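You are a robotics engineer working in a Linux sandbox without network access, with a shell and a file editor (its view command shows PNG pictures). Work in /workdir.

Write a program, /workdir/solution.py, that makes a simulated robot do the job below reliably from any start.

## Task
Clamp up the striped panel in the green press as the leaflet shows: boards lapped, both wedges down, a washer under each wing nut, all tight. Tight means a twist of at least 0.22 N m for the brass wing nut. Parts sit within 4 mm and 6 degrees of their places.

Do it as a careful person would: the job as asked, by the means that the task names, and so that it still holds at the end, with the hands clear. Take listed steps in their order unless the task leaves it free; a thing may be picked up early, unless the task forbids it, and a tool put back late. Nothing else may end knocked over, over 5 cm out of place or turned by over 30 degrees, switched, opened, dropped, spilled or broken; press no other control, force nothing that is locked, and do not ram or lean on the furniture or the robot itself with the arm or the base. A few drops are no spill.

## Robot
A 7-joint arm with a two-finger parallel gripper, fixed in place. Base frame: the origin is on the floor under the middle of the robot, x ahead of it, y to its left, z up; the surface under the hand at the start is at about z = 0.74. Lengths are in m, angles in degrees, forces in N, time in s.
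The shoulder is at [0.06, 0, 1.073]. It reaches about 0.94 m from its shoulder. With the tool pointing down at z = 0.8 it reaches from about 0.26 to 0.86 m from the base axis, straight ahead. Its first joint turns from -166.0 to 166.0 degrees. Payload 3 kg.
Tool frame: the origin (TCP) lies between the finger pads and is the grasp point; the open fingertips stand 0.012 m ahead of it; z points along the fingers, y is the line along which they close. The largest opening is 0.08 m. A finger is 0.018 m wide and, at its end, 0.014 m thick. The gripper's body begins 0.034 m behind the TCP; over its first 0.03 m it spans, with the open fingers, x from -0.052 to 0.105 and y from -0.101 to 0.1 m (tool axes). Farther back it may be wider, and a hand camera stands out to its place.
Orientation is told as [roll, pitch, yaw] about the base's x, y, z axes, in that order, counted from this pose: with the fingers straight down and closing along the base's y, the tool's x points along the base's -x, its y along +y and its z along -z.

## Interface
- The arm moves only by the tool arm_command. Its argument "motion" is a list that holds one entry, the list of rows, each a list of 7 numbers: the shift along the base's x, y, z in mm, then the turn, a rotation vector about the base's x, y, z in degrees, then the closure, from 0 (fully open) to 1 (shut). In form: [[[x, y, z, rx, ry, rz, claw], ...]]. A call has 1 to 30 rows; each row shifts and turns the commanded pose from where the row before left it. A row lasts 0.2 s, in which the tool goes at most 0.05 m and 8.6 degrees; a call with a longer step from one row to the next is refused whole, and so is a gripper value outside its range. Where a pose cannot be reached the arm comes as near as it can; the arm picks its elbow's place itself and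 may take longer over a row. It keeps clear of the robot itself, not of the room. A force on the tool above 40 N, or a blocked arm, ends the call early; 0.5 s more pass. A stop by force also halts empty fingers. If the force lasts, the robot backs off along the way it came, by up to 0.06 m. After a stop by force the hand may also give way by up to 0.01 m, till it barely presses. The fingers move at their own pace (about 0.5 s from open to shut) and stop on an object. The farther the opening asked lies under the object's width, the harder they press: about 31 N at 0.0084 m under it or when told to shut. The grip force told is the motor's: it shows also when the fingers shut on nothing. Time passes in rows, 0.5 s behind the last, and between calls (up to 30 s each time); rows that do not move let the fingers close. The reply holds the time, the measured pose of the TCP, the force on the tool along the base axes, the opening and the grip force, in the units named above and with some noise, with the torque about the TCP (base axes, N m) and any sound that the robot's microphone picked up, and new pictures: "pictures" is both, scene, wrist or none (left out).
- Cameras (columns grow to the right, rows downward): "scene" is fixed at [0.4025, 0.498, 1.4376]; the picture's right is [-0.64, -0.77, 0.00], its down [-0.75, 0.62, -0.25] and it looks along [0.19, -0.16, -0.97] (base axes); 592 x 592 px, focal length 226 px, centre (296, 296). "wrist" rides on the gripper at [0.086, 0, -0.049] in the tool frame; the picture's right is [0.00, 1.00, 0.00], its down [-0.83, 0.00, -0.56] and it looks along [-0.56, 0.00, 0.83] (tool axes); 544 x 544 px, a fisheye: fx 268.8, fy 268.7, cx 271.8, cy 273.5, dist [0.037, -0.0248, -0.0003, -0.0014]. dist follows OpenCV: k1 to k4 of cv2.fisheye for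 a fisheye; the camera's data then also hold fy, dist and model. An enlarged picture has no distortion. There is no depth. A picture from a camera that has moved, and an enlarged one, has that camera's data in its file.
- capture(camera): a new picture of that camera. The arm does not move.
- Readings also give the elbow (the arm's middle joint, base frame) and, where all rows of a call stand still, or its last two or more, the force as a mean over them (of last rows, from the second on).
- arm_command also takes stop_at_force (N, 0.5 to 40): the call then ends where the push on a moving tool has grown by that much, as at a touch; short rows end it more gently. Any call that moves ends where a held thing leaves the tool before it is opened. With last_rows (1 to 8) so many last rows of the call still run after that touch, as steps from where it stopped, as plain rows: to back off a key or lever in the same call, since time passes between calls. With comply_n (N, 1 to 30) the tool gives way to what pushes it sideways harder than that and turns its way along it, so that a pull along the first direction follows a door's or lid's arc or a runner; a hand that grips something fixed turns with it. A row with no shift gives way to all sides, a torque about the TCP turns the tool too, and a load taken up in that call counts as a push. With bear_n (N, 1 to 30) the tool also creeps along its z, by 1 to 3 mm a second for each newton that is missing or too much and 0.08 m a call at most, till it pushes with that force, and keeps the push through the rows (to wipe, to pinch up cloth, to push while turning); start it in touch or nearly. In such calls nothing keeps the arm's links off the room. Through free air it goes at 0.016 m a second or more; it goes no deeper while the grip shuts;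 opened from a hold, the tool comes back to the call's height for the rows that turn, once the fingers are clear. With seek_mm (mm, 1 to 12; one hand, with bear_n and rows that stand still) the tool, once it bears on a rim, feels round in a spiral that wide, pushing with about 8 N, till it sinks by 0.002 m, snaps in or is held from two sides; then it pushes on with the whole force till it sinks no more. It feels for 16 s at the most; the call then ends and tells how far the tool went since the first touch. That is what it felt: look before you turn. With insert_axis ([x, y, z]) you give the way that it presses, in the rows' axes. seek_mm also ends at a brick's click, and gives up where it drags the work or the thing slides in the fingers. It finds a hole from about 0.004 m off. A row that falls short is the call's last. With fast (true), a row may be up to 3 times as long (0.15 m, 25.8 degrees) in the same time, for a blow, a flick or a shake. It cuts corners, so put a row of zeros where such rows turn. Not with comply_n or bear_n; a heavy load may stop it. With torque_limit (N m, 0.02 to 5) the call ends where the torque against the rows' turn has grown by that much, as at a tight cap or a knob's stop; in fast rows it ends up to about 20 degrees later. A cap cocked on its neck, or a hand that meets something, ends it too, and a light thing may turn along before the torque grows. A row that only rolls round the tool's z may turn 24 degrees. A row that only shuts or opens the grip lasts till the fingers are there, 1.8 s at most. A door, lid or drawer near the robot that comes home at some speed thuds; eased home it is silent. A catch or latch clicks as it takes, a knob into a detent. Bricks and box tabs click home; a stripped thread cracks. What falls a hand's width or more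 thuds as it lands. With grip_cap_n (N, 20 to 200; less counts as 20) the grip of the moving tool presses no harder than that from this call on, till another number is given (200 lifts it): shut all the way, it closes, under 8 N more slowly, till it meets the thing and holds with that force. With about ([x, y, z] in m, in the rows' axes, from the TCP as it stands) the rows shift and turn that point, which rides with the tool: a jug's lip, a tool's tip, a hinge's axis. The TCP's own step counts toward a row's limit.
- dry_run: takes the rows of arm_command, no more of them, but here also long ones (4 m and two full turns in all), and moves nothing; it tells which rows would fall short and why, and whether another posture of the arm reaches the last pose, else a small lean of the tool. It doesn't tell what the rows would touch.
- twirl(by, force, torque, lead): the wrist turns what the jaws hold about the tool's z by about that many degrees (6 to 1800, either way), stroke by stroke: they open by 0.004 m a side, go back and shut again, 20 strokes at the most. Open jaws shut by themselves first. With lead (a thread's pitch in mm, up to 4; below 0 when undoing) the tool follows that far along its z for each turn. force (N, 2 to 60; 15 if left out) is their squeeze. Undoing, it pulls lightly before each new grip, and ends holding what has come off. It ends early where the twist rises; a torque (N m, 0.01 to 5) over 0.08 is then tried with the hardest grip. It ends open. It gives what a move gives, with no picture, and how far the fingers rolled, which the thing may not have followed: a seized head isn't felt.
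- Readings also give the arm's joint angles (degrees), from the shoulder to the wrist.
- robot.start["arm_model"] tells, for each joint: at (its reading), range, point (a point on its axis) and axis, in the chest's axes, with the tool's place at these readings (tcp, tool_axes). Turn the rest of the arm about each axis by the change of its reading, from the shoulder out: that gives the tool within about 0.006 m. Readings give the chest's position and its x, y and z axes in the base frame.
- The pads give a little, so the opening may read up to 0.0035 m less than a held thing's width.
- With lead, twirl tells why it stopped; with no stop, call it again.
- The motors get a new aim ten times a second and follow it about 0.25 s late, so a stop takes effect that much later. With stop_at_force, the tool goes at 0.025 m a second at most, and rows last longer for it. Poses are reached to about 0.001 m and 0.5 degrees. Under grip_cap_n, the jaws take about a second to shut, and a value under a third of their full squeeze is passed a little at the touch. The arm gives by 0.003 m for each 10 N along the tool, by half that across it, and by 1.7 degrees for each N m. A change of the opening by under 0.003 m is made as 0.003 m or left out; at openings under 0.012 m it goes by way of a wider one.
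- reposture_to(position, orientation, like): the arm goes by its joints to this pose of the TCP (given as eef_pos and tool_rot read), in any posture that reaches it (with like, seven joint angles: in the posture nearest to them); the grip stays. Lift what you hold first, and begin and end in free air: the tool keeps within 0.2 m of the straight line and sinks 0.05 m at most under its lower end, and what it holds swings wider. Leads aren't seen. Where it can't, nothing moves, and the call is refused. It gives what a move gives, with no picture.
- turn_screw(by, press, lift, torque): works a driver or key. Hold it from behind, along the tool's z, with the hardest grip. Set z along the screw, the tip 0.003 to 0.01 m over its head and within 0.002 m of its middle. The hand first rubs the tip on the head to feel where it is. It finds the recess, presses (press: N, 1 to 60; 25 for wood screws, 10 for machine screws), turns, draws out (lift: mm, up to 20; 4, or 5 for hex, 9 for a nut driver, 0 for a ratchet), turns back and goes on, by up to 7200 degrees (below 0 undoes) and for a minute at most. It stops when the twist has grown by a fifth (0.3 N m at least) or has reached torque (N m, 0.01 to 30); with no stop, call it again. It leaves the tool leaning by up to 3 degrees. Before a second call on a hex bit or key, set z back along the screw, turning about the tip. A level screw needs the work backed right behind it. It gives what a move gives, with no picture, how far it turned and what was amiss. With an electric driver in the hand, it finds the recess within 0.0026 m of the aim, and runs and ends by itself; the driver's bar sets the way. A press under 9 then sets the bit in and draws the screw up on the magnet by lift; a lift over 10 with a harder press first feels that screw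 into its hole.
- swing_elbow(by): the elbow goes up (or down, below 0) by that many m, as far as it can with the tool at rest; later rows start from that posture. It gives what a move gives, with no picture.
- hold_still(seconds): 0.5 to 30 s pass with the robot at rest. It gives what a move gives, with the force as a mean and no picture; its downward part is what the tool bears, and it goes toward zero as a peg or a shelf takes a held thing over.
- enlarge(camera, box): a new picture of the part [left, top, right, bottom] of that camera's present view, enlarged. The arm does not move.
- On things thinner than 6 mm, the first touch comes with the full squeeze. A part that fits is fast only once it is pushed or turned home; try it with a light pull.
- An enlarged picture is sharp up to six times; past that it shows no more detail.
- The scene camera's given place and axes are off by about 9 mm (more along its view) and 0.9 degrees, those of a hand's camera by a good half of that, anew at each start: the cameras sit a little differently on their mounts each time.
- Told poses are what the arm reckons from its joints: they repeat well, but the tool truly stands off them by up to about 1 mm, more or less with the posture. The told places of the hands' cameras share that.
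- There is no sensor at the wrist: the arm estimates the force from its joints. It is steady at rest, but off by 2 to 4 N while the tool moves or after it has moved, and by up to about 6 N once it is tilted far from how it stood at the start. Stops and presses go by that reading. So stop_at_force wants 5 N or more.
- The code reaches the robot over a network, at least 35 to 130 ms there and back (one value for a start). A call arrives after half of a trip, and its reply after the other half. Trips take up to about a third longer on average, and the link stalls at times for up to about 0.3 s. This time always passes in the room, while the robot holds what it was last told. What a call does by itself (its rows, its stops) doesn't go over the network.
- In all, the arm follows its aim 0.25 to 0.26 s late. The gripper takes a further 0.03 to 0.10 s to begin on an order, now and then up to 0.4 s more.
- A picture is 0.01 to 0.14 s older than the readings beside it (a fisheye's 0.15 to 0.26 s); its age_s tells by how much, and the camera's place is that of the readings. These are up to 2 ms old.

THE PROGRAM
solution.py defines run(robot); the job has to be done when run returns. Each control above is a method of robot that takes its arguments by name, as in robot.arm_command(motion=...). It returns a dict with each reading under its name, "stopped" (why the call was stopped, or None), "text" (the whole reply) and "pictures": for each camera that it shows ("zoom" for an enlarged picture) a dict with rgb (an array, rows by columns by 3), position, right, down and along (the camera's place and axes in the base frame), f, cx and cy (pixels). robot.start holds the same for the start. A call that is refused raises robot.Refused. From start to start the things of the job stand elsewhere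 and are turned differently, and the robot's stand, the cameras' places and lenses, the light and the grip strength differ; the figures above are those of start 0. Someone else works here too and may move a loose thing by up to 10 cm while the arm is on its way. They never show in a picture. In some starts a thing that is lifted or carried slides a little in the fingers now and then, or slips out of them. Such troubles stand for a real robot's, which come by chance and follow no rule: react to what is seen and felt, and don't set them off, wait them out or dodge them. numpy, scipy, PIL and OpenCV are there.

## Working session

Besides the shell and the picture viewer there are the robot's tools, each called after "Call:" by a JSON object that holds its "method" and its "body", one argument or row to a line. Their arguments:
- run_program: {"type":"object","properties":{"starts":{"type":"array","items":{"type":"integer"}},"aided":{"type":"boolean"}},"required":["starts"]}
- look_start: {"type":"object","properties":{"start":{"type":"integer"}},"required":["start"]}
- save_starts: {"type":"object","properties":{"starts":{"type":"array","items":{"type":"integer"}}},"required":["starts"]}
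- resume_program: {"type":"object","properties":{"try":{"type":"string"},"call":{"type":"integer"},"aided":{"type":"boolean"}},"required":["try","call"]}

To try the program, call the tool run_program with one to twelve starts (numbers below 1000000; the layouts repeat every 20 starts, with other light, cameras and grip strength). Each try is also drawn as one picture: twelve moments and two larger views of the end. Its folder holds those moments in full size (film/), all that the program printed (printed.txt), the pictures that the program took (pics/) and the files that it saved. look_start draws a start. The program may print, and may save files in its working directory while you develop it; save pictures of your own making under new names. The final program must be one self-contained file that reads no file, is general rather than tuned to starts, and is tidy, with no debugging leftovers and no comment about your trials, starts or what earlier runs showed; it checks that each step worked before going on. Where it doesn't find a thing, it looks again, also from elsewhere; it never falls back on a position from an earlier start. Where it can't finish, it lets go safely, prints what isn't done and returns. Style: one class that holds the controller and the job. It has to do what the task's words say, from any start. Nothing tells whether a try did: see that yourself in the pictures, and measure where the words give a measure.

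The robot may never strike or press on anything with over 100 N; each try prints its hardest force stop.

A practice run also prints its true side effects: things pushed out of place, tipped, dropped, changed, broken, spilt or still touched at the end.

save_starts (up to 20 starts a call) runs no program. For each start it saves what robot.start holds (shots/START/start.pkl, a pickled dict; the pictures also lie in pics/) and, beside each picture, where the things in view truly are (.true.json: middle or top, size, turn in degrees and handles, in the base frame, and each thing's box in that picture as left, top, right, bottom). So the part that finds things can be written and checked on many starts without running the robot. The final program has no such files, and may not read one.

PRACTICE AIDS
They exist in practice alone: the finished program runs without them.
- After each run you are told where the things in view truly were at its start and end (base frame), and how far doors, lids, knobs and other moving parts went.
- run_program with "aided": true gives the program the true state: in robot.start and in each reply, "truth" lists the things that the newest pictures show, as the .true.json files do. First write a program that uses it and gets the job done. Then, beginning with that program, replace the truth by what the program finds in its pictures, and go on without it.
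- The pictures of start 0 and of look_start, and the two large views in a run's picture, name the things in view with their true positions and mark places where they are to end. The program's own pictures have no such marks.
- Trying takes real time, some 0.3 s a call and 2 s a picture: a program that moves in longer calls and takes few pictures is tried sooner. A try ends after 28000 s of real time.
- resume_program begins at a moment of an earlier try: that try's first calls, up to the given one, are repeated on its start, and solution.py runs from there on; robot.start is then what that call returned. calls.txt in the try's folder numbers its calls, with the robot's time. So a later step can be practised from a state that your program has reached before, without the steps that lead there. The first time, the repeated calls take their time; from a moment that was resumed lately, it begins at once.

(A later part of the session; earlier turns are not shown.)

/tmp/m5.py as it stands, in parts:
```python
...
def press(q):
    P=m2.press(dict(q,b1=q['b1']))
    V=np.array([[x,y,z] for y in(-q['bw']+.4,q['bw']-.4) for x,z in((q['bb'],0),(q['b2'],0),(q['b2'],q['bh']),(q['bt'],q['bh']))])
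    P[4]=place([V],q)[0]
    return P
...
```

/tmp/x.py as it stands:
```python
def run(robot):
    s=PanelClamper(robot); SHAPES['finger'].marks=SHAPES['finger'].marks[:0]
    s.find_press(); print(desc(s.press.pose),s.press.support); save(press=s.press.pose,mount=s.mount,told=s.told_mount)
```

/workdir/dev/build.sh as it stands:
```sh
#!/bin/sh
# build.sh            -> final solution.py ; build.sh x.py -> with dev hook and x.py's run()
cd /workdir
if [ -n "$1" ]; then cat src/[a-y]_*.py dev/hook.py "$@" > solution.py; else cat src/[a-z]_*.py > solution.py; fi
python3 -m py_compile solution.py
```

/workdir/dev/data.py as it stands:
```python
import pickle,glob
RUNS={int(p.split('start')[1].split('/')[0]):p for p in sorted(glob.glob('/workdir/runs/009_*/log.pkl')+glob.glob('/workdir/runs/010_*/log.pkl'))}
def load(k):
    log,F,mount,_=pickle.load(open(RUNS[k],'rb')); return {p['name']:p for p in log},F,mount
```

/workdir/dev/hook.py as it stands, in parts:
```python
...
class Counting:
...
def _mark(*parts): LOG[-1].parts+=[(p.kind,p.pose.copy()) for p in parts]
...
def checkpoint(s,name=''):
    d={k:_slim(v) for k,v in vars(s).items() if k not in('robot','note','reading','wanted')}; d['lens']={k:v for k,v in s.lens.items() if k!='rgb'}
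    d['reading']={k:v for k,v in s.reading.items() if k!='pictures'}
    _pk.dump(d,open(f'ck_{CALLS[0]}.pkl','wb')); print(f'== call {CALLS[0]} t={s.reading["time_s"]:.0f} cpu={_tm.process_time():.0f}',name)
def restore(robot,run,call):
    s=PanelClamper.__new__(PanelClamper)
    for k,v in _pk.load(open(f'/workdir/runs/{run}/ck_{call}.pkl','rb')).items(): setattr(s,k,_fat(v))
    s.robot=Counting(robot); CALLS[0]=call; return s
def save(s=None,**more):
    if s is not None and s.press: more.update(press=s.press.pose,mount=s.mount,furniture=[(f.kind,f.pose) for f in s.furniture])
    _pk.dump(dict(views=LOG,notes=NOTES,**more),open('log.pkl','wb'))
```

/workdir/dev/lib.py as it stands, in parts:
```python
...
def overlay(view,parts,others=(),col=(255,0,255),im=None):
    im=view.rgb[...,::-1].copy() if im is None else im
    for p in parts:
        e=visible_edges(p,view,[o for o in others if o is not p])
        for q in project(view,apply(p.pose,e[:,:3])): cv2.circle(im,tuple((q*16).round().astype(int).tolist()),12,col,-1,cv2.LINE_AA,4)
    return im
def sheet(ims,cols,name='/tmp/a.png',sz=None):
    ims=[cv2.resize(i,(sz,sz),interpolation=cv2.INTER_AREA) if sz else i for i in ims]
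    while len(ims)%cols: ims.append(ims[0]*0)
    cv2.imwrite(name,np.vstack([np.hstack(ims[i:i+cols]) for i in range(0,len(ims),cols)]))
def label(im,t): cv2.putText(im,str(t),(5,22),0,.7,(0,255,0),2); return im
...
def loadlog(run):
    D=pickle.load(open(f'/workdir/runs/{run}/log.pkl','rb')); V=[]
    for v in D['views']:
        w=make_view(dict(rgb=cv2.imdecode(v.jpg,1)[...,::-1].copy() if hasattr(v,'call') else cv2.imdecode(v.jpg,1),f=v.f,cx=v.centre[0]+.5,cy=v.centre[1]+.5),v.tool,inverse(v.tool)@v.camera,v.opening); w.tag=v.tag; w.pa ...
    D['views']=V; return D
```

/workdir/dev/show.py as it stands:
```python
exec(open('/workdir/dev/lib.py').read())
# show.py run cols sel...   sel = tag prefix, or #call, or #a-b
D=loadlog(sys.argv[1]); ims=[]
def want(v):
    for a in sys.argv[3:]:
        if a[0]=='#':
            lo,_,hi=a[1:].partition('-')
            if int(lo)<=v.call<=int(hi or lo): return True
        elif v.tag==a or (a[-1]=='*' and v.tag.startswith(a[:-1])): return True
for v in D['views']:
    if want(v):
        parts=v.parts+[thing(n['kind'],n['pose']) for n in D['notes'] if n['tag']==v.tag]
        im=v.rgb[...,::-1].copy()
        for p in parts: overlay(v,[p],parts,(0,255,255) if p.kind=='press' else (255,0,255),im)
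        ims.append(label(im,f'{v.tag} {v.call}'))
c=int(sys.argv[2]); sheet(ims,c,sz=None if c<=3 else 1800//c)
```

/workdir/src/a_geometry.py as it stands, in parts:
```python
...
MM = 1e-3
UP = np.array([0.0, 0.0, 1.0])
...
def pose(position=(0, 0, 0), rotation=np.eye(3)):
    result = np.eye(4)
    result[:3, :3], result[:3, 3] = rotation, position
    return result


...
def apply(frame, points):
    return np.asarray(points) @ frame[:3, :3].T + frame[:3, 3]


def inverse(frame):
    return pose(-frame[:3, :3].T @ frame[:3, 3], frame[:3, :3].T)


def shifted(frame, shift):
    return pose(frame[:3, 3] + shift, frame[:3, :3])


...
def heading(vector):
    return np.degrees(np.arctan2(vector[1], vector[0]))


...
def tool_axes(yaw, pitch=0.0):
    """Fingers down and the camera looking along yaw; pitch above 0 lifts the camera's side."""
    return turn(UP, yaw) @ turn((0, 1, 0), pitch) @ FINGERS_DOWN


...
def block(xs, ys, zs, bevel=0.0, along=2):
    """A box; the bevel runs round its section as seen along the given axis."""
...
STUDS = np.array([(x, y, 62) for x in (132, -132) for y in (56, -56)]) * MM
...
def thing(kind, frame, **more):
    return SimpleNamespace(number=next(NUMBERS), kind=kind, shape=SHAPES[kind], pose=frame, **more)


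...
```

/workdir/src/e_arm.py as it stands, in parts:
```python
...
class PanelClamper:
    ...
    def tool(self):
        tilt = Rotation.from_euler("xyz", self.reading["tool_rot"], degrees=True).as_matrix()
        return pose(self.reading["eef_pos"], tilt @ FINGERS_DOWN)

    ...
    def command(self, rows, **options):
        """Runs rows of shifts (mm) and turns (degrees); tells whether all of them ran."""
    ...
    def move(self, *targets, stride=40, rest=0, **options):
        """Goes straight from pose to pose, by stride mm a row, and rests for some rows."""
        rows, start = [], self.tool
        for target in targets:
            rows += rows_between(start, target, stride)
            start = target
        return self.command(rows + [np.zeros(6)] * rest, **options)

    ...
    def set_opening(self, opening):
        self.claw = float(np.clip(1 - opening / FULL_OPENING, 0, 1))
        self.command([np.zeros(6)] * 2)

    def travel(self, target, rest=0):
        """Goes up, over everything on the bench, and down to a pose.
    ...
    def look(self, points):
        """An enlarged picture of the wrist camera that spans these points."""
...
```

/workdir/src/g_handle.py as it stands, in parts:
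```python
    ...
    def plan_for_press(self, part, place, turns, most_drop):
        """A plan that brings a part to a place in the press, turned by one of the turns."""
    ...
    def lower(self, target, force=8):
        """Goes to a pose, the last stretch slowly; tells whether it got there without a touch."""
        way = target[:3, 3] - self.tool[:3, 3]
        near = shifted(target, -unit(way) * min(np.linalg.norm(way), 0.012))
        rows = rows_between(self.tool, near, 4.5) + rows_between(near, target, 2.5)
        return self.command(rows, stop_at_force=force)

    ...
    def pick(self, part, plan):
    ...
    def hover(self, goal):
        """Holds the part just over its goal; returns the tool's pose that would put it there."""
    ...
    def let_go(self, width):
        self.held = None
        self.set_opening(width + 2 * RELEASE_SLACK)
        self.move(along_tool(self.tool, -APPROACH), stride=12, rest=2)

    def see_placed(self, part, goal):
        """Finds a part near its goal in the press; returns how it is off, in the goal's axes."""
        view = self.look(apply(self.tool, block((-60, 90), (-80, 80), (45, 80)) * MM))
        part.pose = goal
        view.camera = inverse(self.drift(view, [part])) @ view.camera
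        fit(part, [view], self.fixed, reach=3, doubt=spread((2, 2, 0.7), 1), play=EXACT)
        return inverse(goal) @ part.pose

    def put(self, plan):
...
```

Call:
{"method": "resume_program", "body": {
  "try": "015_start0",
  "call": 206
}}

```text
start 0: the program ran to its end; ended at 548 s after 101 calls; force stops 0; side effects: none; picture: runs/016_start0/film.png
truly, at the start (base frame, m): walnut edge board middle [0.543, 0.47, 0.755], turned -82.0 degrees; pale lapped board middle [0.517, 0.66, 0.755], turned -82.0 degrees; walnut lapped board middle [0.288, 0.632, 0.755], turned -1.0 degrees; pale lapped board middle [0.534, 0.534, 0.755], turned -82.0 degrees; walnut lapped board middle [0.525, 0.597, 0.755], turned -82.0 degrees; pale edge board middle [0.398, 0.583, 0.755], turned 8.0 degrees; beech wedge middle [0.335, 0.464, 0.774], turned -123.0 degrees; beech wedge middle [0.321, 0.414, 0.774], turned 31.0 degrees; oak caul middle [0.536, 0.021, 0.756], turned 2.0 degrees; thick washer middle [0.564, -0.184, 0.758], turned -88.0 degrees; oak caul middle [0.538, -0.027, 0.756], turned 2.0 degrees; thick washer middle [0.604, -0.182, 0.758], turned -88.0 degrees; oak caul middle [0.54, -0.075, 0.756], turned 2.0 degrees; thick washer middle [0.643, -0.18, 0.758], turned -88.0 degrees; oak caul middle [0.542, -0.123, 0.756], turned 2.0 degrees; thick washer middle [0.683, -0.179, 0.758], turned -88.0 degrees
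truly, at the end (base frame, m): walnut edge board middle [0.499, 0.325, 0.783], turned -83.0 degrees; pale lapped board middle [0.511, 0.233, 0.783], turned -84.0 degrees; walnut lapped board middle [0.515, 0.202, 0.783], turned -84.0 degrees; pale lapped board middle [0.504, 0.294, 0.783], turned -83.0 degrees; walnut lapped board middle [0.508, 0.264, 0.783], turned -83.0 degrees; pale edge board middle [0.398, 0.583, 0.755], turned 8.0 degrees; beech wedge middle [0.335, 0.464, 0.774], turned -123.0 degrees; beech wedge middle [0.321, 0.414, 0.774], turned 31.0 degrees; oak caul middle [0.536, 0.021, 0.756], turned 2.0 degrees; thick washer middle [0.564, -0.184, 0.758], turned -88.0 degrees; oak caul middle [0.538, -0.027, 0.756], turned 2.0 degrees; thick washer middle [0.604, -0.182, 0.758], turned -88.0 degrees; oak caul middle [0.566, 0.25, 0.768], turned 97.0 degrees; thick washer middle [0.643, -0.18, 0.758], turned -88.0 degrees; oak caul middle [0.454, 0.236, 0.768], turned 97.0 degrees; thick washer middle [0.683, -0.179, 0.758], turned -88.0 degrees
  plan first board [542.45 470.   754.57] grip [-3.1 40.  14.2] [-180.    0.   90.] slack 5.0 drop 2.0 cost 4.0 cpu 0.2
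  again [ 0.51 -0.09 -0.  ] rot 0.5 sup 0.71
  in hand [-0.19  0.04  1.03] [ 0.04  0.23 -0.05] sup 0.51 open 28.8
  drift [-0.47 -0.23 -0.  ]
  drift [-0.52 -0.32  0.  ]
  placed [-81.74  -0.17  23.53] [-0.18 -0.08  0.27] sup 0.71
== call 226 t=428 cpu=2 board
  plan lapped board [533.4  533.59 754.77] grip [-3.1 -8.  14.2] [180.   0. -90.] slack 5.0 drop 7.0 cost 2.2 cpu 0.5
  again [-0.03 -0.12 -0.06] rot 0.2 sup 0.63
  in hand [-0.09  0.    0.57] [-0.01  0.06  0.14] sup 0.57 open 28.8
  drift [ 0.02 -0.3  -0.  ]
  drift [-0.04 -0.12 -0.  ]
  placed [-50.72   0.04  23.49] [ 0.21 -0.    0.27] sup 0.62
== call 247 t=461 cpu=3 board
  plan lapped board [524.74 596.91 754.24] grip [-3.1 -8.  14.2] [180.   0. -90.] slack 5.0 drop 7.0 cost 2.2 cpu 0.6
  again [ 0.04 -0.21  0.01] rot 0.1 sup 0.61
  in hand [-0.39 -0.06  0.29] [0.01 0.42 0.11] sup 0.55 open 28.8
  drift [ 0.09 -0.34  0.  ]
  drift [ 0.04 -0.26  0.  ]
  placed [-20.44  -1.33  23.59] [ 0.84 -0.16  0.34] sup 0.63
== call 267 t=490 cpu=4 board
  plan lapped board [516.13 660.35 754.02] grip [ -3.1 -25.   14.2] [180.   0. -90.] slack 5.0 drop 7.0 cost 2.9 cpu 0.4
  again [-0.39 -0.33  0.19] rot 0.2 sup 0.64
  in hand [-0.09  0.04 -0.2 ] [-0.03  0.24  0.05] sup 0.59 open 28.8
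  drift [ 0.22 -0.11  0.01]
  drift [ 0.17 -0.23 -0.  ]
  placed [10.54 -0.82 23.39] [ 0.44  0.19 -0.48] sup 0.64
== call 287 t=519 cpu=5 board
  plan lapped board [287.07 630.95 754.72] grip [-3.1 -8.  14.2] [180.   0. -90.] slack 5.0 drop 7.0 cost 2.2 cpu 0.5
  again [ 0.51  0.14 -0.02] rot 0.2 sup 0.73
  in hand [-0.13 -0.14  0.53] [-0.05  0.11 -0.05] sup 0.56 open 28.8
  drift [-0.08 -0.16  0.  ]
  drift [ 0.21 -0.18  0.  ]
  placed [41.21 -0.18 23.39] [ 0.11 -0.17 -0.01] sup 0.48
== call 307 t=548 cpu=6 board
```

```bash
cd /workdir && python3 dev/show.py 016_start0 3 '#221-226' '#243-247' '#303-307'; ls runs/016_start0; tail -30 runs/016_start0/calls.txt | cut -c1-200
```

```text
calls.txt
ck_226.pkl
ck_247.pkl
ck_267.pkl
ck_287.pkl
ck_307.pkl
film
film.png
log.pkl
pics
printed.txt
solution.py
278 509.6 s arm_command
279 510.6 s arm_command
280 511.4 s arm_command
281 512.5 s arm_command
282 513.3 s arm_command
283 514.3 s arm_command
284 515.5 s arm_command
285 516.7 s arm_command
286 518.8 s arm_command
287 518.9 s enlarge
288 520.6 s arm_command
289 525.0 s arm_command
290 525.1 s enlarge
291 526.2 s arm_command
292 528.8 s arm_command
293 530.0 s arm_command
294 531.5 s arm_command
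295 536.3 s arm_command
296 536.4 s enlarge
297 537.6 s arm_command
298 538.4 s arm_command
299 539.4 s arm_command
300 540.2 s arm_command
301 541.3 s arm_command
302 542.1 s arm_command
303 543.1 s arm_command
304 544.3 s arm_command
305 545.5 s arm_command
306 547.5 s arm_command
307 547.7 s enlarge
```

View /tmp/a.png

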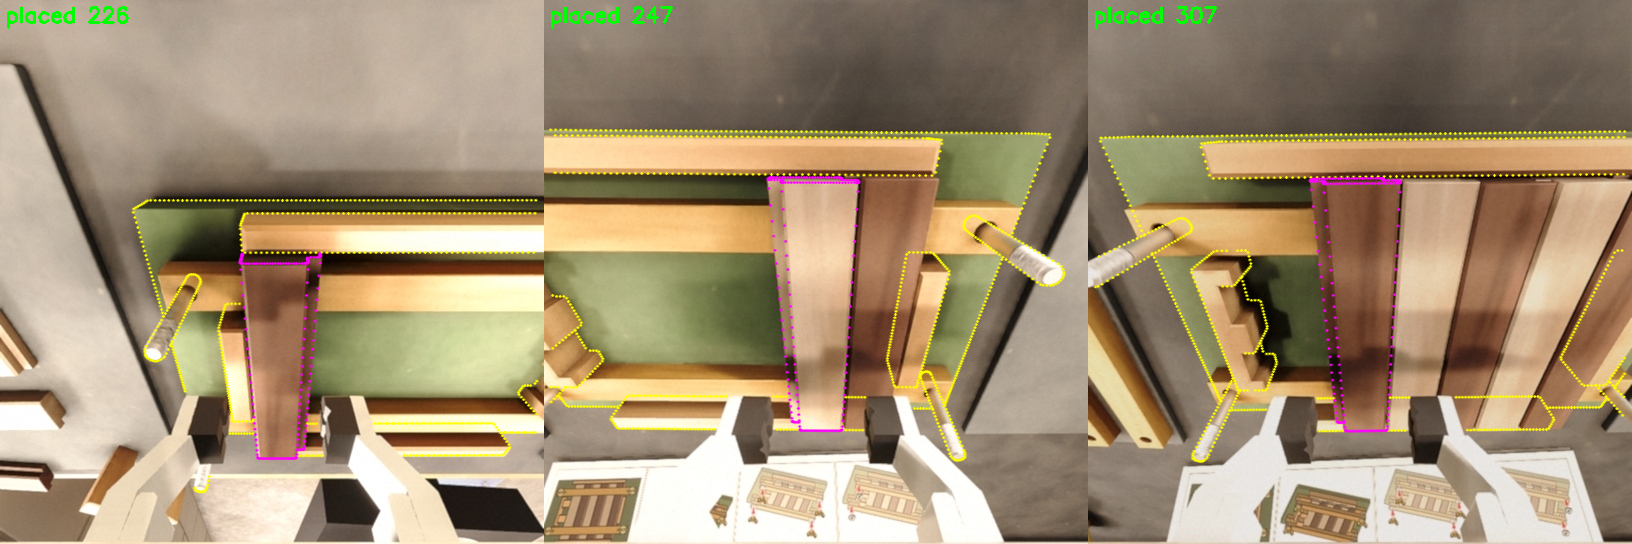

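```bash
cd /workdir && cat > /tmp/r4.py <<'E'
def run(robot):
    s=restore(robot,'016_start0',307)
    P=s.press.pose; inP=lambda: apply(inverse(P),s.tool[:3,3])*1e3
    try:
        yaw=heading(P[:3,1])
        s.set_opening(0)
        at=lambda x,y,z,yaw=yaw: pose(apply(P,np.array([x,y,z])*MM),tool_axes(yaw))
        s.travel(at(82,0,30.5+25)); s.lower(at(82,0,30.5)); print(inP(),s.reading['force'])
        r=s.move(at(66,0,30.5),stride=1.2,stop_at_force=10); print(r,inP(),P[:3,:3].T@s.reading['force'])
        s.command([np.zeros(6)]*3); print(r,inP(),P[:3,:3].T@s.reading['force'])
        s.move(at(80,0,30.5),at(80,0,80),stride=10,rest=2)
        s.look(apply(P,block((-110,110),(-90,90),(20,30))*MM))
        bs=[p for p in s.placed if 'board' in p.kind]
        for i,b in enumerate(bs): b.pose=P@pose(np.array([-83.2+30*i,0,23])*MM)
        _mark(*bs)
        checkpoint(s,'closed')
        part=[p for p in s.loose if p.kind=='last board'][0]
        plan=s.plan_for_press(part,P@pose(np.array([66.8+0.8,0,23])*MM),(0,),0.008); s.pick(part,plan); off=s.put(plan); checkpoint(s,'board')
        for y in (22,-22):
            part=[p for p in s.loose if p.kind=='wedge'][0]
            plan=s.plan_for_press(part,P@pose(np.array([97.4,y,30])*MM),(0,180),0.008); s.pick(part,plan); off=s.put(plan); checkpoint(s,'wedge')
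        s.set_opening(0)
        for y in (22,-22,22):
            s.travel(at(97.4,y,12+66),rest=2); f0=np.array(s.reading['force'])
            for f in (6,10,10):
                r=s.move(at(97.4,y,12+45),stride=1,stop_at_force=f); s.command([np.zeros(6)]*3); print(y,f,r,inP()-(0,0,12),s.reading['force']-f0)
            s.move(at(97.4,y,12+66))
        s.travel(at(60,0,110,yaw-90),rest=2); s.look(apply(P,block((70,130),(-50,50),(20,60))*MM))
        s.travel(at(97,-100,90,yaw),rest=2); s.look(apply(P,block((70,130),(-50,50),(20,60))*MM))
        checkpoint(s,'pressed')
    finally: save(s)
E
dev/build.sh /tmp/r4.py
```

```text
(no output)
```

Call:
{"method": "resume_program", "body": {
  "try": "016_start0",
  "call": 307
}}

```text
start 0: the program crashed; ended at 620 s after 46 calls; force stops 0; side effects: bp wedge0 is still touched; picture: runs/017_start0/film.png
truly, at the start (base frame, m): walnut edge board middle [0.543, 0.47, 0.755], turned -82.0 degrees; pale lapped board middle [0.517, 0.66, 0.755], turned -82.0 degrees; walnut lapped board middle [0.288, 0.632, 0.755], turned -1.0 degrees; pale lapped board middle [0.534, 0.534, 0.755], turned -82.0 degrees; walnut lapped board middle [0.525, 0.597, 0.755], turned -82.0 degrees; pale edge board middle [0.398, 0.583, 0.755], turned 8.0 degrees; beech wedge middle [0.335, 0.464, 0.774], turned -123.0 degrees; beech wedge middle [0.321, 0.414, 0.774], turned 31.0 degrees; oak caul middle [0.536, 0.021, 0.756], turned 2.0 degrees; thick washer middle [0.564, -0.184, 0.758], turned -88.0 degrees; oak caul middle [0.538, -0.027, 0.756], turned 2.0 degrees; thick washer middle [0.604, -0.182, 0.758], turned -88.0 degrees; oak caul middle [0.54, -0.075, 0.756], turned 2.0 degrees; thick washer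 middle [0.643, -0.18, 0.758], turned -88.0 degrees; oak caul middle [0.542, -0.123, 0.756], turned 2.0 degrees; thick washer middle [0.683, -0.179, 0.758], turned -88.0 degrees
truly, at the end (base frame, m): walnut edge board middle [0.499, 0.326, 0.783], turned -83.0 degrees; pale lapped board middle [0.51, 0.238, 0.783], turned -83.0 degrees; walnut lapped board middle [0.514, 0.208, 0.783], turned -83.0 degrees; pale lapped board middle [0.504, 0.297, 0.783], turned -83.0 degrees; walnut lapped board middle [0.507, 0.267, 0.783], turned -83.0 degrees; pale edge board middle [0.518, 0.177, 0.783], turned -83.0 degrees; beech wedge middle [0.544, 0.149, 0.803], turned 97.0 degrees; beech wedge middle [0.321, 0.414, 0.774], turned 31.0 degrees; oak caul middle [0.536, 0.021, 0.756], turned 2.0 degrees; oak caul middle [0.538, -0.027, 0.756], turned 2.0 degrees; thick washer middle [0.604, -0.182, 0.758], turned -88.0 degrees; oak caul middle [0.566, 0.25, 0.768], turned 97.0 degrees; thick washer middle [0.643, -0.18, 0.758], turned -88.0 degrees; oak caul middle [0.454, 0.236, 0.768], turned 97.0 degrees; thick washer middle [0.683, -0.179, 0.758], turned -88.0 degrees; panel press middle [0.51, 0.244, 0.781], turned -83.0 degrees
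[82.17 -0.31 30.33] [-0.6, 0.6, 1.0]
True [67.05  0.41 30.13] [ 2.09  1.46 -1.  ]
True [66.94  0.32 30.13] [ 2.48  1.31 -0.9 ]
== call 314 t=561 cpu=1 closed
  plan last board [397.53 582.47 754.76] grip [-0.  -8.  14.2] [180.   0. -90.] slack 5.0 drop 6.0 cost 1.2 cpu 0.4
  again [ 0.39  0.2  -0.1 ] rot 0.1 sup 0.86
  in hand [0.14 0.02 0.89] [0.   0.04 0.23] sup 0.68 open 34.9
  drift [-0.3   0.04 -0.  ]
  drift [-0.24 -0.18  0.  ]
  placed [67.52 -0.37 23.66] [-0.17 -0.06  0.44] sup 0.64
== call 334 t=590 cpu=2 board
  plan wedge [334.18 464.11 773.79] grip [ 0.  0. 19.] [180.   0. -90.] slack 3.2 drop 0.0 cost 0.3 cpu 0.1
  again [ 0.67 -0.11  0.05] rot 0.6 sup 0.96
  in hand [ 1.57 -0.08  0.25] [ 0.07 -0.96 -0.02] sup 0.80 open 25.2
  drift [-0.24  0.14  0.  ]
  in hand [ 0.06  0.02 -0.04] [ 0.01 -0.12 -0.01] sup 0.83 open 25.2
  drift [-0.13 -0.22  0.  ]
   [353] arm_command stopped: stopped in row 7: the force on the tool changed by as much as was asked; the commanded pose now lies on the row's line, as far along as the tool got [0.5, -0.7, 1.9] [0.28, 0.07, -0.04]
Traceback (most recent call last):
  File "solution.py", line 1363, in run
    plan=s.plan_for_press(part,P@pose(np.array([97.4,y,30])*MM),(0,180),0.008); s.pick(part,plan); off=s.put(plan); checkpoint(s,'wedge')
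                                                                                                       ~~~~~^^^^^^
  File "solution.py", line 1266, in put
    raise Mishap(f"the {part.kind} did not go in")
<run_path>.Mishap: the wedge did not go in
```

```bash
cd /workdir && python3 dev/show.py 017_start0 3 '#307-360'
```

```text
(no output)
```

View /tmp/a.png

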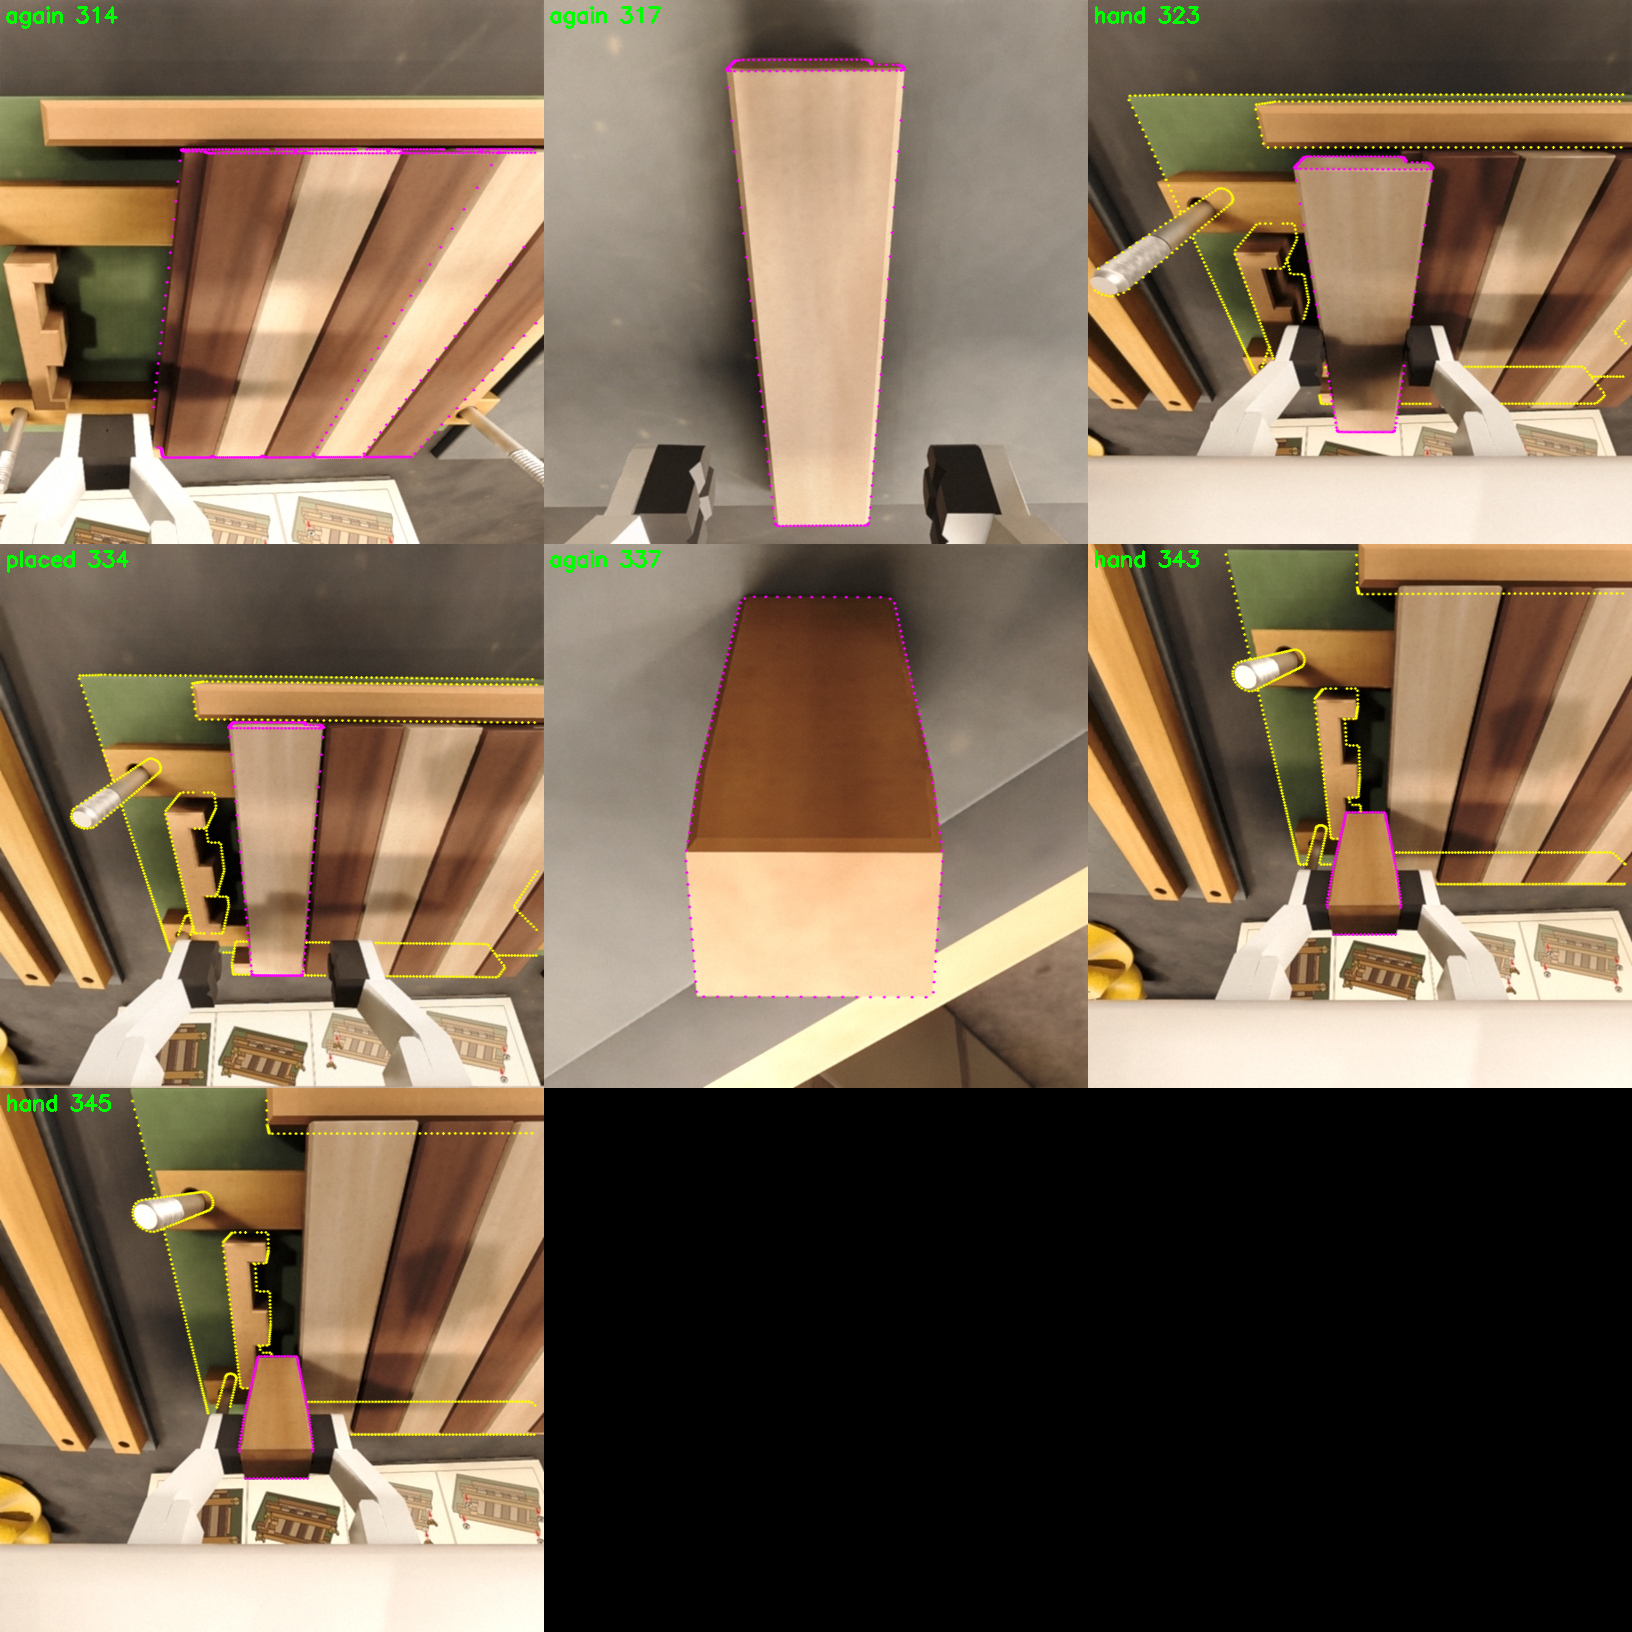

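```bash
cd /workdir && python3 - <<'E'
p='/workdir/dev/hook.py'; t=open(p).read()
t=t.replace("def restore(robot,run,call):","def restore(robot,run,call,at=None):").replace("s.robot=Counting(robot); CALLS[0]=call; return s","s.robot=Counting(robot); CALLS[0]=at or call\n    if 'eef_pos' in robot.start: s.reading=robot.start\n    return s")
open(p,'w').write(t)
E
cat > /tmp/r5.py <<'E'
def run(robot):
    s=restore(robot,'017_start0',334,353)
    P=s.press.pose; inP=lambda: apply(inverse(P),s.tool[:3,3])*1e3
    F=lambda: (P[:3,:3].T@s.reading['force'],P[:3,:3].T@s.reading['ft_torque'])
    yaw=heading(P[:3,1]); at=lambda x,y,z,yaw=yaw: pose(apply(P,np.array([x,y,z])*MM),tool_axes(yaw))
    try:
        s.claw=1.; print(inP(),F())
        s.look(apply(s.tool, block((-30, 45), (-40, 40), (5, 40)) * MM))
        for i in range(12):
            s.command([[0,0,-1.5,0,0,0],np.zeros(6),np.zeros(6),np.zeros(6)]); print(inP(),F())
            if F()[0][2]>25: break
        s.look(apply(s.tool, block((-30, 45), (-40, 40), (5, 40)) * MM))
        s.let_go(0.0252)
        s.travel(at(60,0,110,yaw-90),rest=2); s.look(apply(P,block((70,130),(-50,50),(20,60))*MM))
        s.travel(at(97,-60,90,yaw),rest=2); s.look(apply(P,block((70,130),(-30,50),(0,60))*MM))
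        s.travel(at(97,64,110,yaw+180),rest=2); s.look(apply(P,block((80,120),(-45,0),(0,30))*MM))
        s.travel(at(120,-22,110,yaw+90),rest=2); s.look(apply(P,block((80,120),(-45,0),(0,30))*MM))
    finally: save(s)
E
dev/build.sh /tmp/r5.py
```

```text
(no output)
```

Call:
{"method": "resume_program", "body": {
  "try": "017_start0",
  "call": 353
}}

```text
start 0: the program ran to its end; ended at 661 s after 25 calls; force stops 0; side effects: none; picture: runs/018_start0/film.png
truly, at the start (base frame, m): walnut edge board middle [0.543, 0.47, 0.755], turned -82.0 degrees; pale lapped board middle [0.517, 0.66, 0.755], turned -82.0 degrees; walnut lapped board middle [0.288, 0.632, 0.755], turned -1.0 degrees; pale lapped board middle [0.534, 0.534, 0.755], turned -82.0 degrees; walnut lapped board middle [0.525, 0.597, 0.755], turned -82.0 degrees; pale edge board middle [0.398, 0.583, 0.755], turned 8.0 degrees; beech wedge middle [0.335, 0.464, 0.774], turned -123.0 degrees; beech wedge middle [0.321, 0.414, 0.774], turned 31.0 degrees; oak caul middle [0.536, 0.021, 0.756], turned 2.0 degrees; thick washer middle [0.564, -0.184, 0.758], turned -88.0 degrees; oak caul middle [0.538, -0.027, 0.756], turned 2.0 degrees; thick washer middle [0.604, -0.182, 0.758], turned -88.0 degrees; oak caul middle [0.54, -0.075, 0.756], turned 2.0 degrees; thick washer middle [0.643, -0.18, 0.758], turned -88.0 degrees; oak caul middle [0.542, -0.123, 0.756], turned 2.0 degrees; thick washer middle [0.683, -0.179, 0.758], turned -88.0 degrees
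truly, at the end (base frame, m): walnut edge board middle [0.499, 0.326, 0.783], turned -83.0 degrees; pale lapped board middle [0.511, 0.238, 0.783], turned -83.0 degrees; walnut lapped board middle [0.514, 0.208, 0.783], turned -83.0 degrees; pale lapped board middle [0.504, 0.297, 0.783], turned -83.0 degrees; walnut lapped board middle [0.508, 0.267, 0.783], turned -83.0 degrees; pale edge board middle [0.518, 0.177, 0.783], turned -83.0 degrees; beech wedge middle [0.544, 0.15, 0.79], turned 97.0 degrees; beech wedge middle [0.321, 0.414, 0.774], turned 31.0 degrees; oak caul middle [0.536, 0.021, 0.756], turned 2.0 degrees; oak caul middle [0.538, -0.027, 0.756], turned 2.0 degrees; oak caul middle [0.566, 0.25, 0.768], turned 97.0 degrees; oak caul middle [0.454, 0.236, 0.768], turned 97.0 degrees; thick washer middle [0.683, -0.179, 0.758], turned -88.0 degrees; panel press middle [0.51, 0.244, 0.781], turned -83.0 degrees; caul parts board middle [0.54, -0.089, 0.748], turned -88.0 degrees; clamped panel leaflet middle [0.805, 0.254, 0.873], turned -79.0 degrees
[97.84 23.64 63.07] (array([0.75, 0.41, 1.9 ]), array([-0.04,  0.29, -0.04]))
[97.84 23.64 63.07] (array([ 1.07, -0.34,  4.6 ]), array([-0.04,  0.21,  0.  ]))
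[97.84 23.64 63.07] (array([ 1.76, -2.04,  9.6 ]), array([-0.09,  0.11, -0.06]))
[97.84 23.64 63.07] (array([ 1.15, -2.97, 11.5 ]), array([-0.09,  0.19, -0.02]))
[97.69 24.07 62.07] (array([ 1.46, -3.72, 14.5 ]), array([-0.13,  0.14,  0.05]))
[97.76 23.76 59.77] (array([-0.28, -2.3 , 11.9 ]), array([-0.29,  0.01,  0.08]))
[97.58 23.98 58.37] (array([-0.01, -2.53, 13.  ]), array([-0.26,  0.07,  0.01]))
[97.89 24.05 56.17] (array([-0.62, -2.56, 11.3 ]), array([-0.08,  0.03,  0.07]))
[97.67 23.88 54.57] (array([ 0.08, -2.64, 11.  ]), array([-0.22,  0.15, -0.09]))
[97.68 23.98 54.27] (array([ 0.23, -3.87, 13.9 ]), array([-0.25,  0.1 , -0.1 ]))
[97.8  24.07 52.07] (array([ 1.89, -3.47, 11.1 ]), array([-0.15,  0.18,  0.03]))
[97.59 23.99 51.57] (array([ 1.16, -3.68, 13.2 ]), array([-0.17,  0.2 , -0.06]))
[97.51 24.2  49.57] (array([ 0.46, -2.79, 13.8 ]), array([-0.13,  0.07, -0.03]))
```

```bash
cd /workdir && python3 - <<'E'
exec(open('/workdir/dev/lib.py').read())
D=loadlog('018_start0'); pr=thing('press',D['press']); ims=[]
for v in D['views']:
    ims.append(label(overlay(v,[pr],[],(0,255,255)),v.call))
sheet(ims,3)
E
```

```text
(no output)
```

View /tmp/a.png

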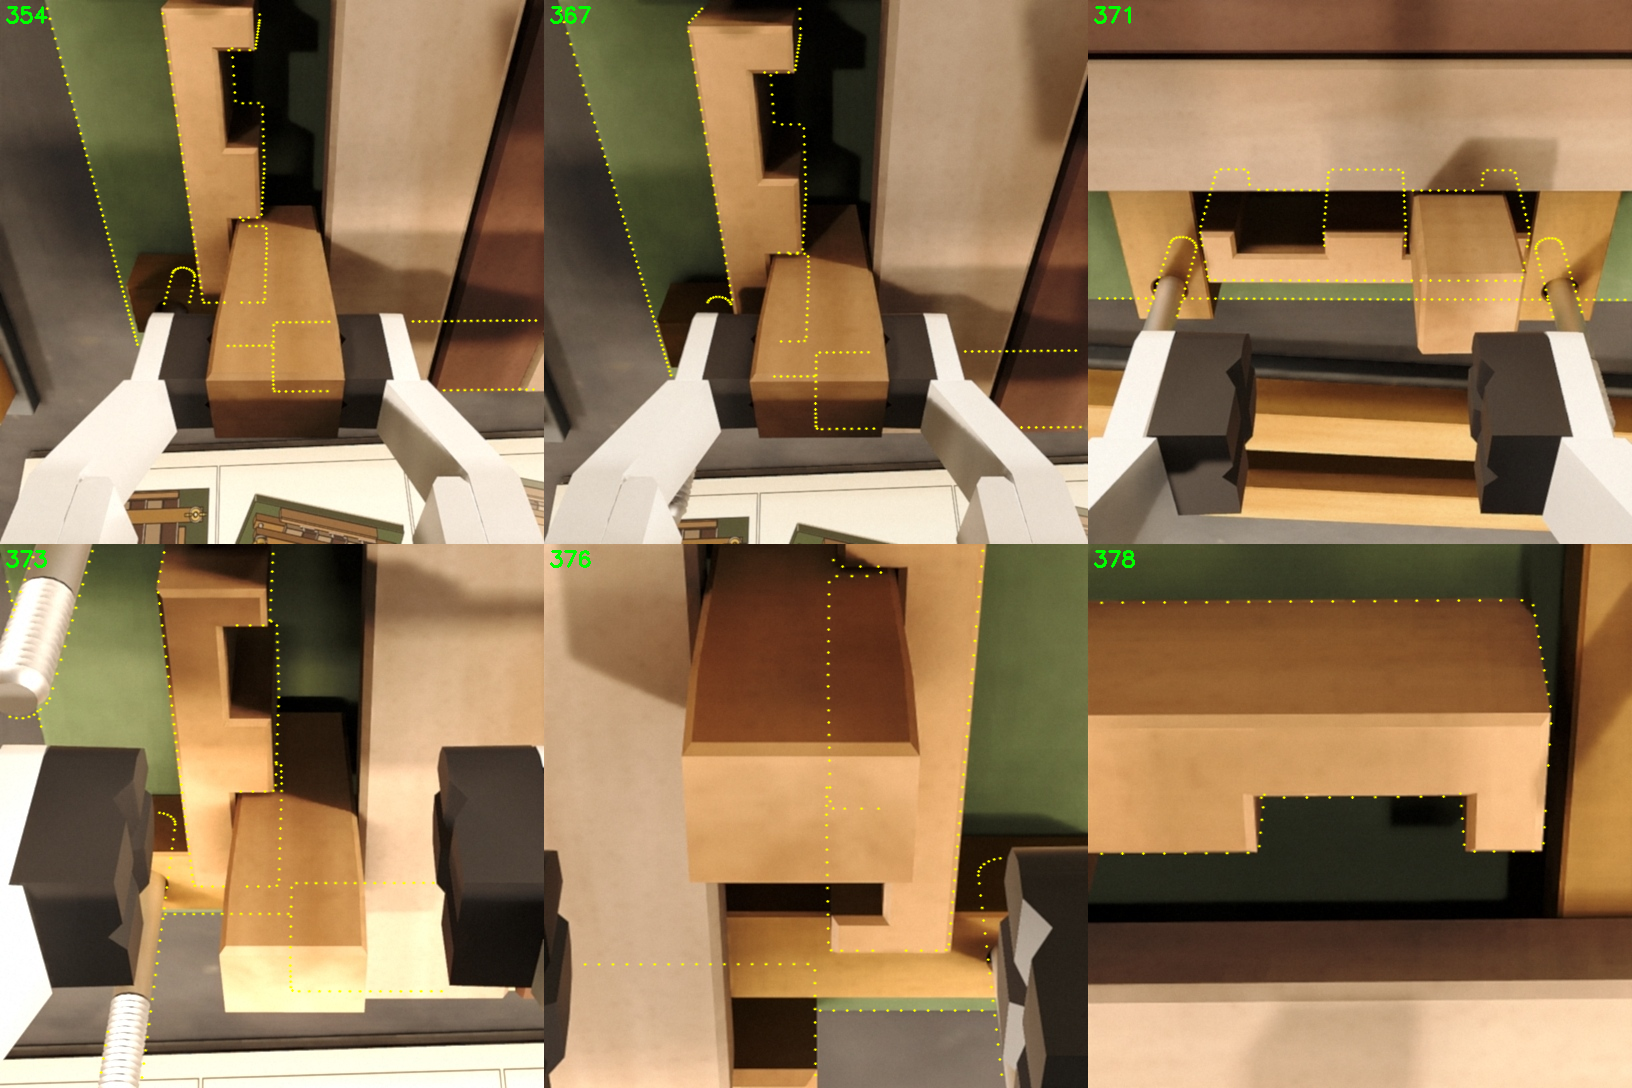

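```bash
cd /workdir && cat > /tmp/r5.py <<'E'
def run(robot):
    s=restore(robot,'017_start0',334,378)
    P=s.press.pose; inP=lambda: apply(inverse(P),s.tool[:3,3])*1e3
    F=lambda: (P[:3,:3].T@s.reading['force'],P[:3,:3].T@s.reading['ft_torque'])
    yaw=heading(P[:3,1]); at=lambda x,y,z,yaw=yaw: pose(apply(P,np.array([x,y,z])*MM),tool_axes(yaw))
    try:
        s.command([np.zeros(6)])
        w=[p for p in s.loose if p.kind=='wedge'][0]; s.loose.remove(w); w.pose=P@pose(np.array([97.4,22,26])*MM); s.placed.append(w)
        s.set_opening(0)
        def down(y):
            s.travel(at(97.4,y,12+60),rest=2); print(inP(),F())
            for i in range(16):
                s.command([[0,0,-1.5,0,0,0],np.zeros(6),np.zeros(6)]); print(inP()-(0,0,12),F()[0])
                if F()[0][2]>30: break
            s.move(at(97.4,y,12+70))
        down(22)
        part=[p for p in s.loose if p.kind=='wedge'][0]
        plan=s.plan_for_press(part,P@pose(np.array([97.4,-22,30])*MM),(0,180),0.008); s.pick(part,plan)
        seated=s.hover(plan.goal); checkpoint(s,'hover')
        s.lower(shifted(seated,0.022*UP)); print(inP(),F())
        for i in range(12):
            s.command([[0,0,-2,0,0,0],np.zeros(6),np.zeros(6)]); print(inP()-(0,0,19),F())
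            if F()[0][2]>25: break
        s.let_go(plan.grip.width); s.see_placed(part,plan.goal); part.pose=P@pose(np.array([97.4,-22,26])*MM); s.placed.append(part)
        s.set_opening(0)
        down(-22); down(22)
        checkpoint(s,'wedges')
    finally: save(s)
E
dev/build.sh /tmp/r5.py
```

```text
(no output)
```

Call:
{"method": "resume_program", "body": {
  "try": "018_start0",
  "call": 378
}}

```text
start 0: the program ran to its end; ended at 768 s after 80 calls; force stops 0; side effects: none; picture: runs/019_start0/film.png
truly, at the start (base frame, m): walnut edge board middle [0.543, 0.47, 0.755], turned -82.0 degrees; pale lapped board middle [0.517, 0.66, 0.755], turned -82.0 degrees; walnut lapped board middle [0.288, 0.632, 0.755], turned -1.0 degrees; pale lapped board middle [0.534, 0.534, 0.755], turned -82.0 degrees; walnut lapped board middle [0.525, 0.597, 0.755], turned -82.0 degrees; pale edge board middle [0.398, 0.583, 0.755], turned 8.0 degrees; beech wedge middle [0.335, 0.464, 0.774], turned -123.0 degrees; beech wedge middle [0.321, 0.414, 0.774], turned 31.0 degrees; oak caul middle [0.536, 0.021, 0.756], turned 2.0 degrees; thick washer middle [0.564, -0.184, 0.758], turned -88.0 degrees; oak caul middle [0.538, -0.027, 0.756], turned 2.0 degrees; thick washer middle [0.604, -0.182, 0.758], turned -88.0 degrees; oak caul middle [0.54, -0.075, 0.756], turned 2.0 degrees; thick washer middle [0.643, -0.18, 0.758], turned -88.0 degrees; oak caul middle [0.542, -0.123, 0.756], turned 2.0 degrees; thick washer middle [0.683, -0.179, 0.758], turned -88.0 degrees
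truly, at the end (base frame, m): walnut edge board middle [0.499, 0.326, 0.783], turned -83.0 degrees; pale lapped board middle [0.511, 0.238, 0.783], turned -83.0 degrees; walnut lapped board middle [0.515, 0.208, 0.783], turned -83.0 degrees; pale lapped board middle [0.504, 0.297, 0.783], turned -83.0 degrees; walnut lapped board middle [0.508, 0.267, 0.783], turned -83.0 degrees; pale edge board middle [0.518, 0.177, 0.783], turned -83.0 degrees; beech wedge middle [0.545, 0.15, 0.786], turned 97.0 degrees; beech wedge middle [0.501, 0.144, 0.786], turned -83.0 degrees; oak caul middle [0.536, 0.021, 0.756], turned 2.0 degrees; oak caul middle [0.538, -0.027, 0.756], turned 2.0 degrees; thick washer middle [0.604, -0.182, 0.758], turned -88.0 degrees; oak caul middle [0.566, 0.25, 0.768], turned 97.0 degrees; thick washer middle [0.643, -0.18, 0.758], turned -88.0 degrees; oak caul middle [0.455, 0.236, 0.768], turned 97.0 degrees; thick washer middle [0.683, -0.179, 0.758], turned -88.0 degrees; panel press middle [0.511, 0.244, 0.781], turned -83.0 degrees
drift [ 0.5  -0.02 -0.  ]
== call 411 t=709 cpu=1 hover
[ 97.7  -20.07  71.62] (array([ 0.3 , -0.84,  0.2 ]), array([-0.04,  0.1 , -0.07]))
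[ 97.34 -20.52  51.02] (array([ 0.17, -1.94,  2.5 ]), array([0.09, 0.19, 0.  ]))
[ 97.32 -20.72  50.82] (array([ 0.43, -3.08,  6.2 ]), array([ 0.05,  0.17, -0.01]))
[ 97.2  -20.81  50.72] (array([ 0.3 , -4.99, 11.59]), array([ 0.06,  0.13, -0.02]))
[ 97.73 -20.66  45.22] (array([-0.95, -1.2 ,  6.3 ]), array([-0.05,  0.01, -0.03]))
[ 97.73 -20.66  44.82] (array([-0.28, -2.3 , 10.5 ]), array([-0.13, -0.02,  0.01]))
[ 97.63 -20.65  43.52] (array([ 0.35, -2.88,  9.8 ]), array([-0.07,  0.03, -0.08]))
[ 97.53 -20.64  41.32] (array([ 1.5, -1.7,  9.7]), array([-0.26,  0.03, -0.  ]))
[ 97.66 -20.45  39.22] (array([ 0.15, -2.05,  9.6 ]), array([-0.26, -0.11,  0.04]))
[ 97.66 -20.44  37.62] (array([-1.05, -2.  , 10.1 ]), array([-0.26, -0.09, -0.07]))
[ 97.92 -20.78  35.52] (array([-0.79, -3.14, 10.1 ]), array([-0.06, -0.17,  0.04]))
[ 97.72 -20.75  33.82] (array([ 0.32, -3.98,  9.9 ]), array([ 0.02,  0.05, -0.03]))
[ 97.85 -20.56  31.42] (array([ 0.27, -4.38, 10.49]), array([-0.02,  0.04, -0.03]))
  drift [ 0.62 -0.08  0.  ]
  placed [ 97.3  -20.81  30.2 ] [-0.3  -0.06 -0.39] sup 0.56
[ 96.88 -21.78  71.72] (array([ 0.4 , -0.05,  0.8 ]), array([-0.13,  0.15,  0.01]))
[ 96.87 -21.88  58.72] [-0.66 -0.43  1.1 ]
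[ 96.9  -21.68  57.92] [ 0.11 -0.72  3.7 ]
[ 96.9  -21.68  57.92] [ 0.09 -1.73  6.9 ]
[ 96.78 -21.87  57.12] [ 0.47 -3.59  9.3 ]
[ 96.88 -21.88  56.02] [ 0.33 -3.88  8.9 ]
[ 96.98 -21.89  54.32] [ 0.59 -3.41  8.7 ]
[ 96.98 -21.88  52.82] [-0.1  -2.42  9.7 ]
[ 96.98 -21.88  52.82] [ 0.48 -3.5  13.8 ]
[ 96.98 -21.88  52.82] [ 0.57 -4.42 16.29]
[ 96.98 -21.88  52.82] [ 0.87 -6.08 21.49]
[ 96.88 -21.87  52.82] [ 1.07 -6.91 24.29]
[ 96.89 -21.77  52.82] [ 1.37 -8.56 29.59]
[ 96.89 -21.77  52.82] [ 1.48 -9.29 32.29]
[97.11 21.8  72.57] (array([-0.26,  0.33,  1.  ]), array([-0.07,  0.08, -0.06]))
[97.15 22.1  59.17] [-0.37  0.25  0.7 ]
[97.13 21.91 57.57] [0.58 0.63 0.3 ]
[97.05 22.12 56.07] [0.68 0.62 1.1 ]
[96.84 22.05 54.67] [0.81 0.   0.7 ]
[96.63 21.97 52.97] [ 0.68 -0.18  0.4 ]
[96.53 21.99 52.87] [ 0.42 -1.47  5.4 ]
[96.53 21.99 52.87] [ 0.72 -2.31  7.9 ]
[96.54 22.08 52.77] [ 0.72 -4.03 12.6 ]
[96.54 22.09 52.67] [ 1.1  -4.99 15.19]
[96.56 22.18 52.67] [ 1.1  -5.8  17.89]
[96.56 22.18 52.67] [ 1.37 -7.75 22.69]
[96.56 22.18 52.67] [ 1.46 -8.67 25.39]
[96.47 22.3  52.67] [  1.65 -10.41  30.29]
== call 458 t=768 cpu=2 wedges
```

```bash
cd /workdir
cat > /tmp/r6.py <<'E'
def run(robot):
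    s=restore(robot,'019_start0',458)
    P=s.press.pose; inP=lambda: apply(inverse(P),s.tool[:3,3])*1e3
    try:
        for y in (56,-56):
            part=[p for p in s.loose if p.kind=='caul'][0]
            plan=s.plan_for_press(part,P@pose(np.array([0,y,38])*MM),(0,180),0.02); s.pick(part,plan); s.put(plan); checkpoint(s,'caul')
        for x,y,_ in STUDS:
            part=[p for p in s.loose if p.kind=='washer'][0]
            part.pose[2,3]=0.7575
            plan=s.plan_for_press(part,P@pose((x,y,0.048)),range(0,360,15),0.02); s.pick(part,plan); s.put(plan); checkpoint(s,'washer')
    finally: save(s)
E
dev/build.sh /tmp/r6.py
```

```text
(no output)
```

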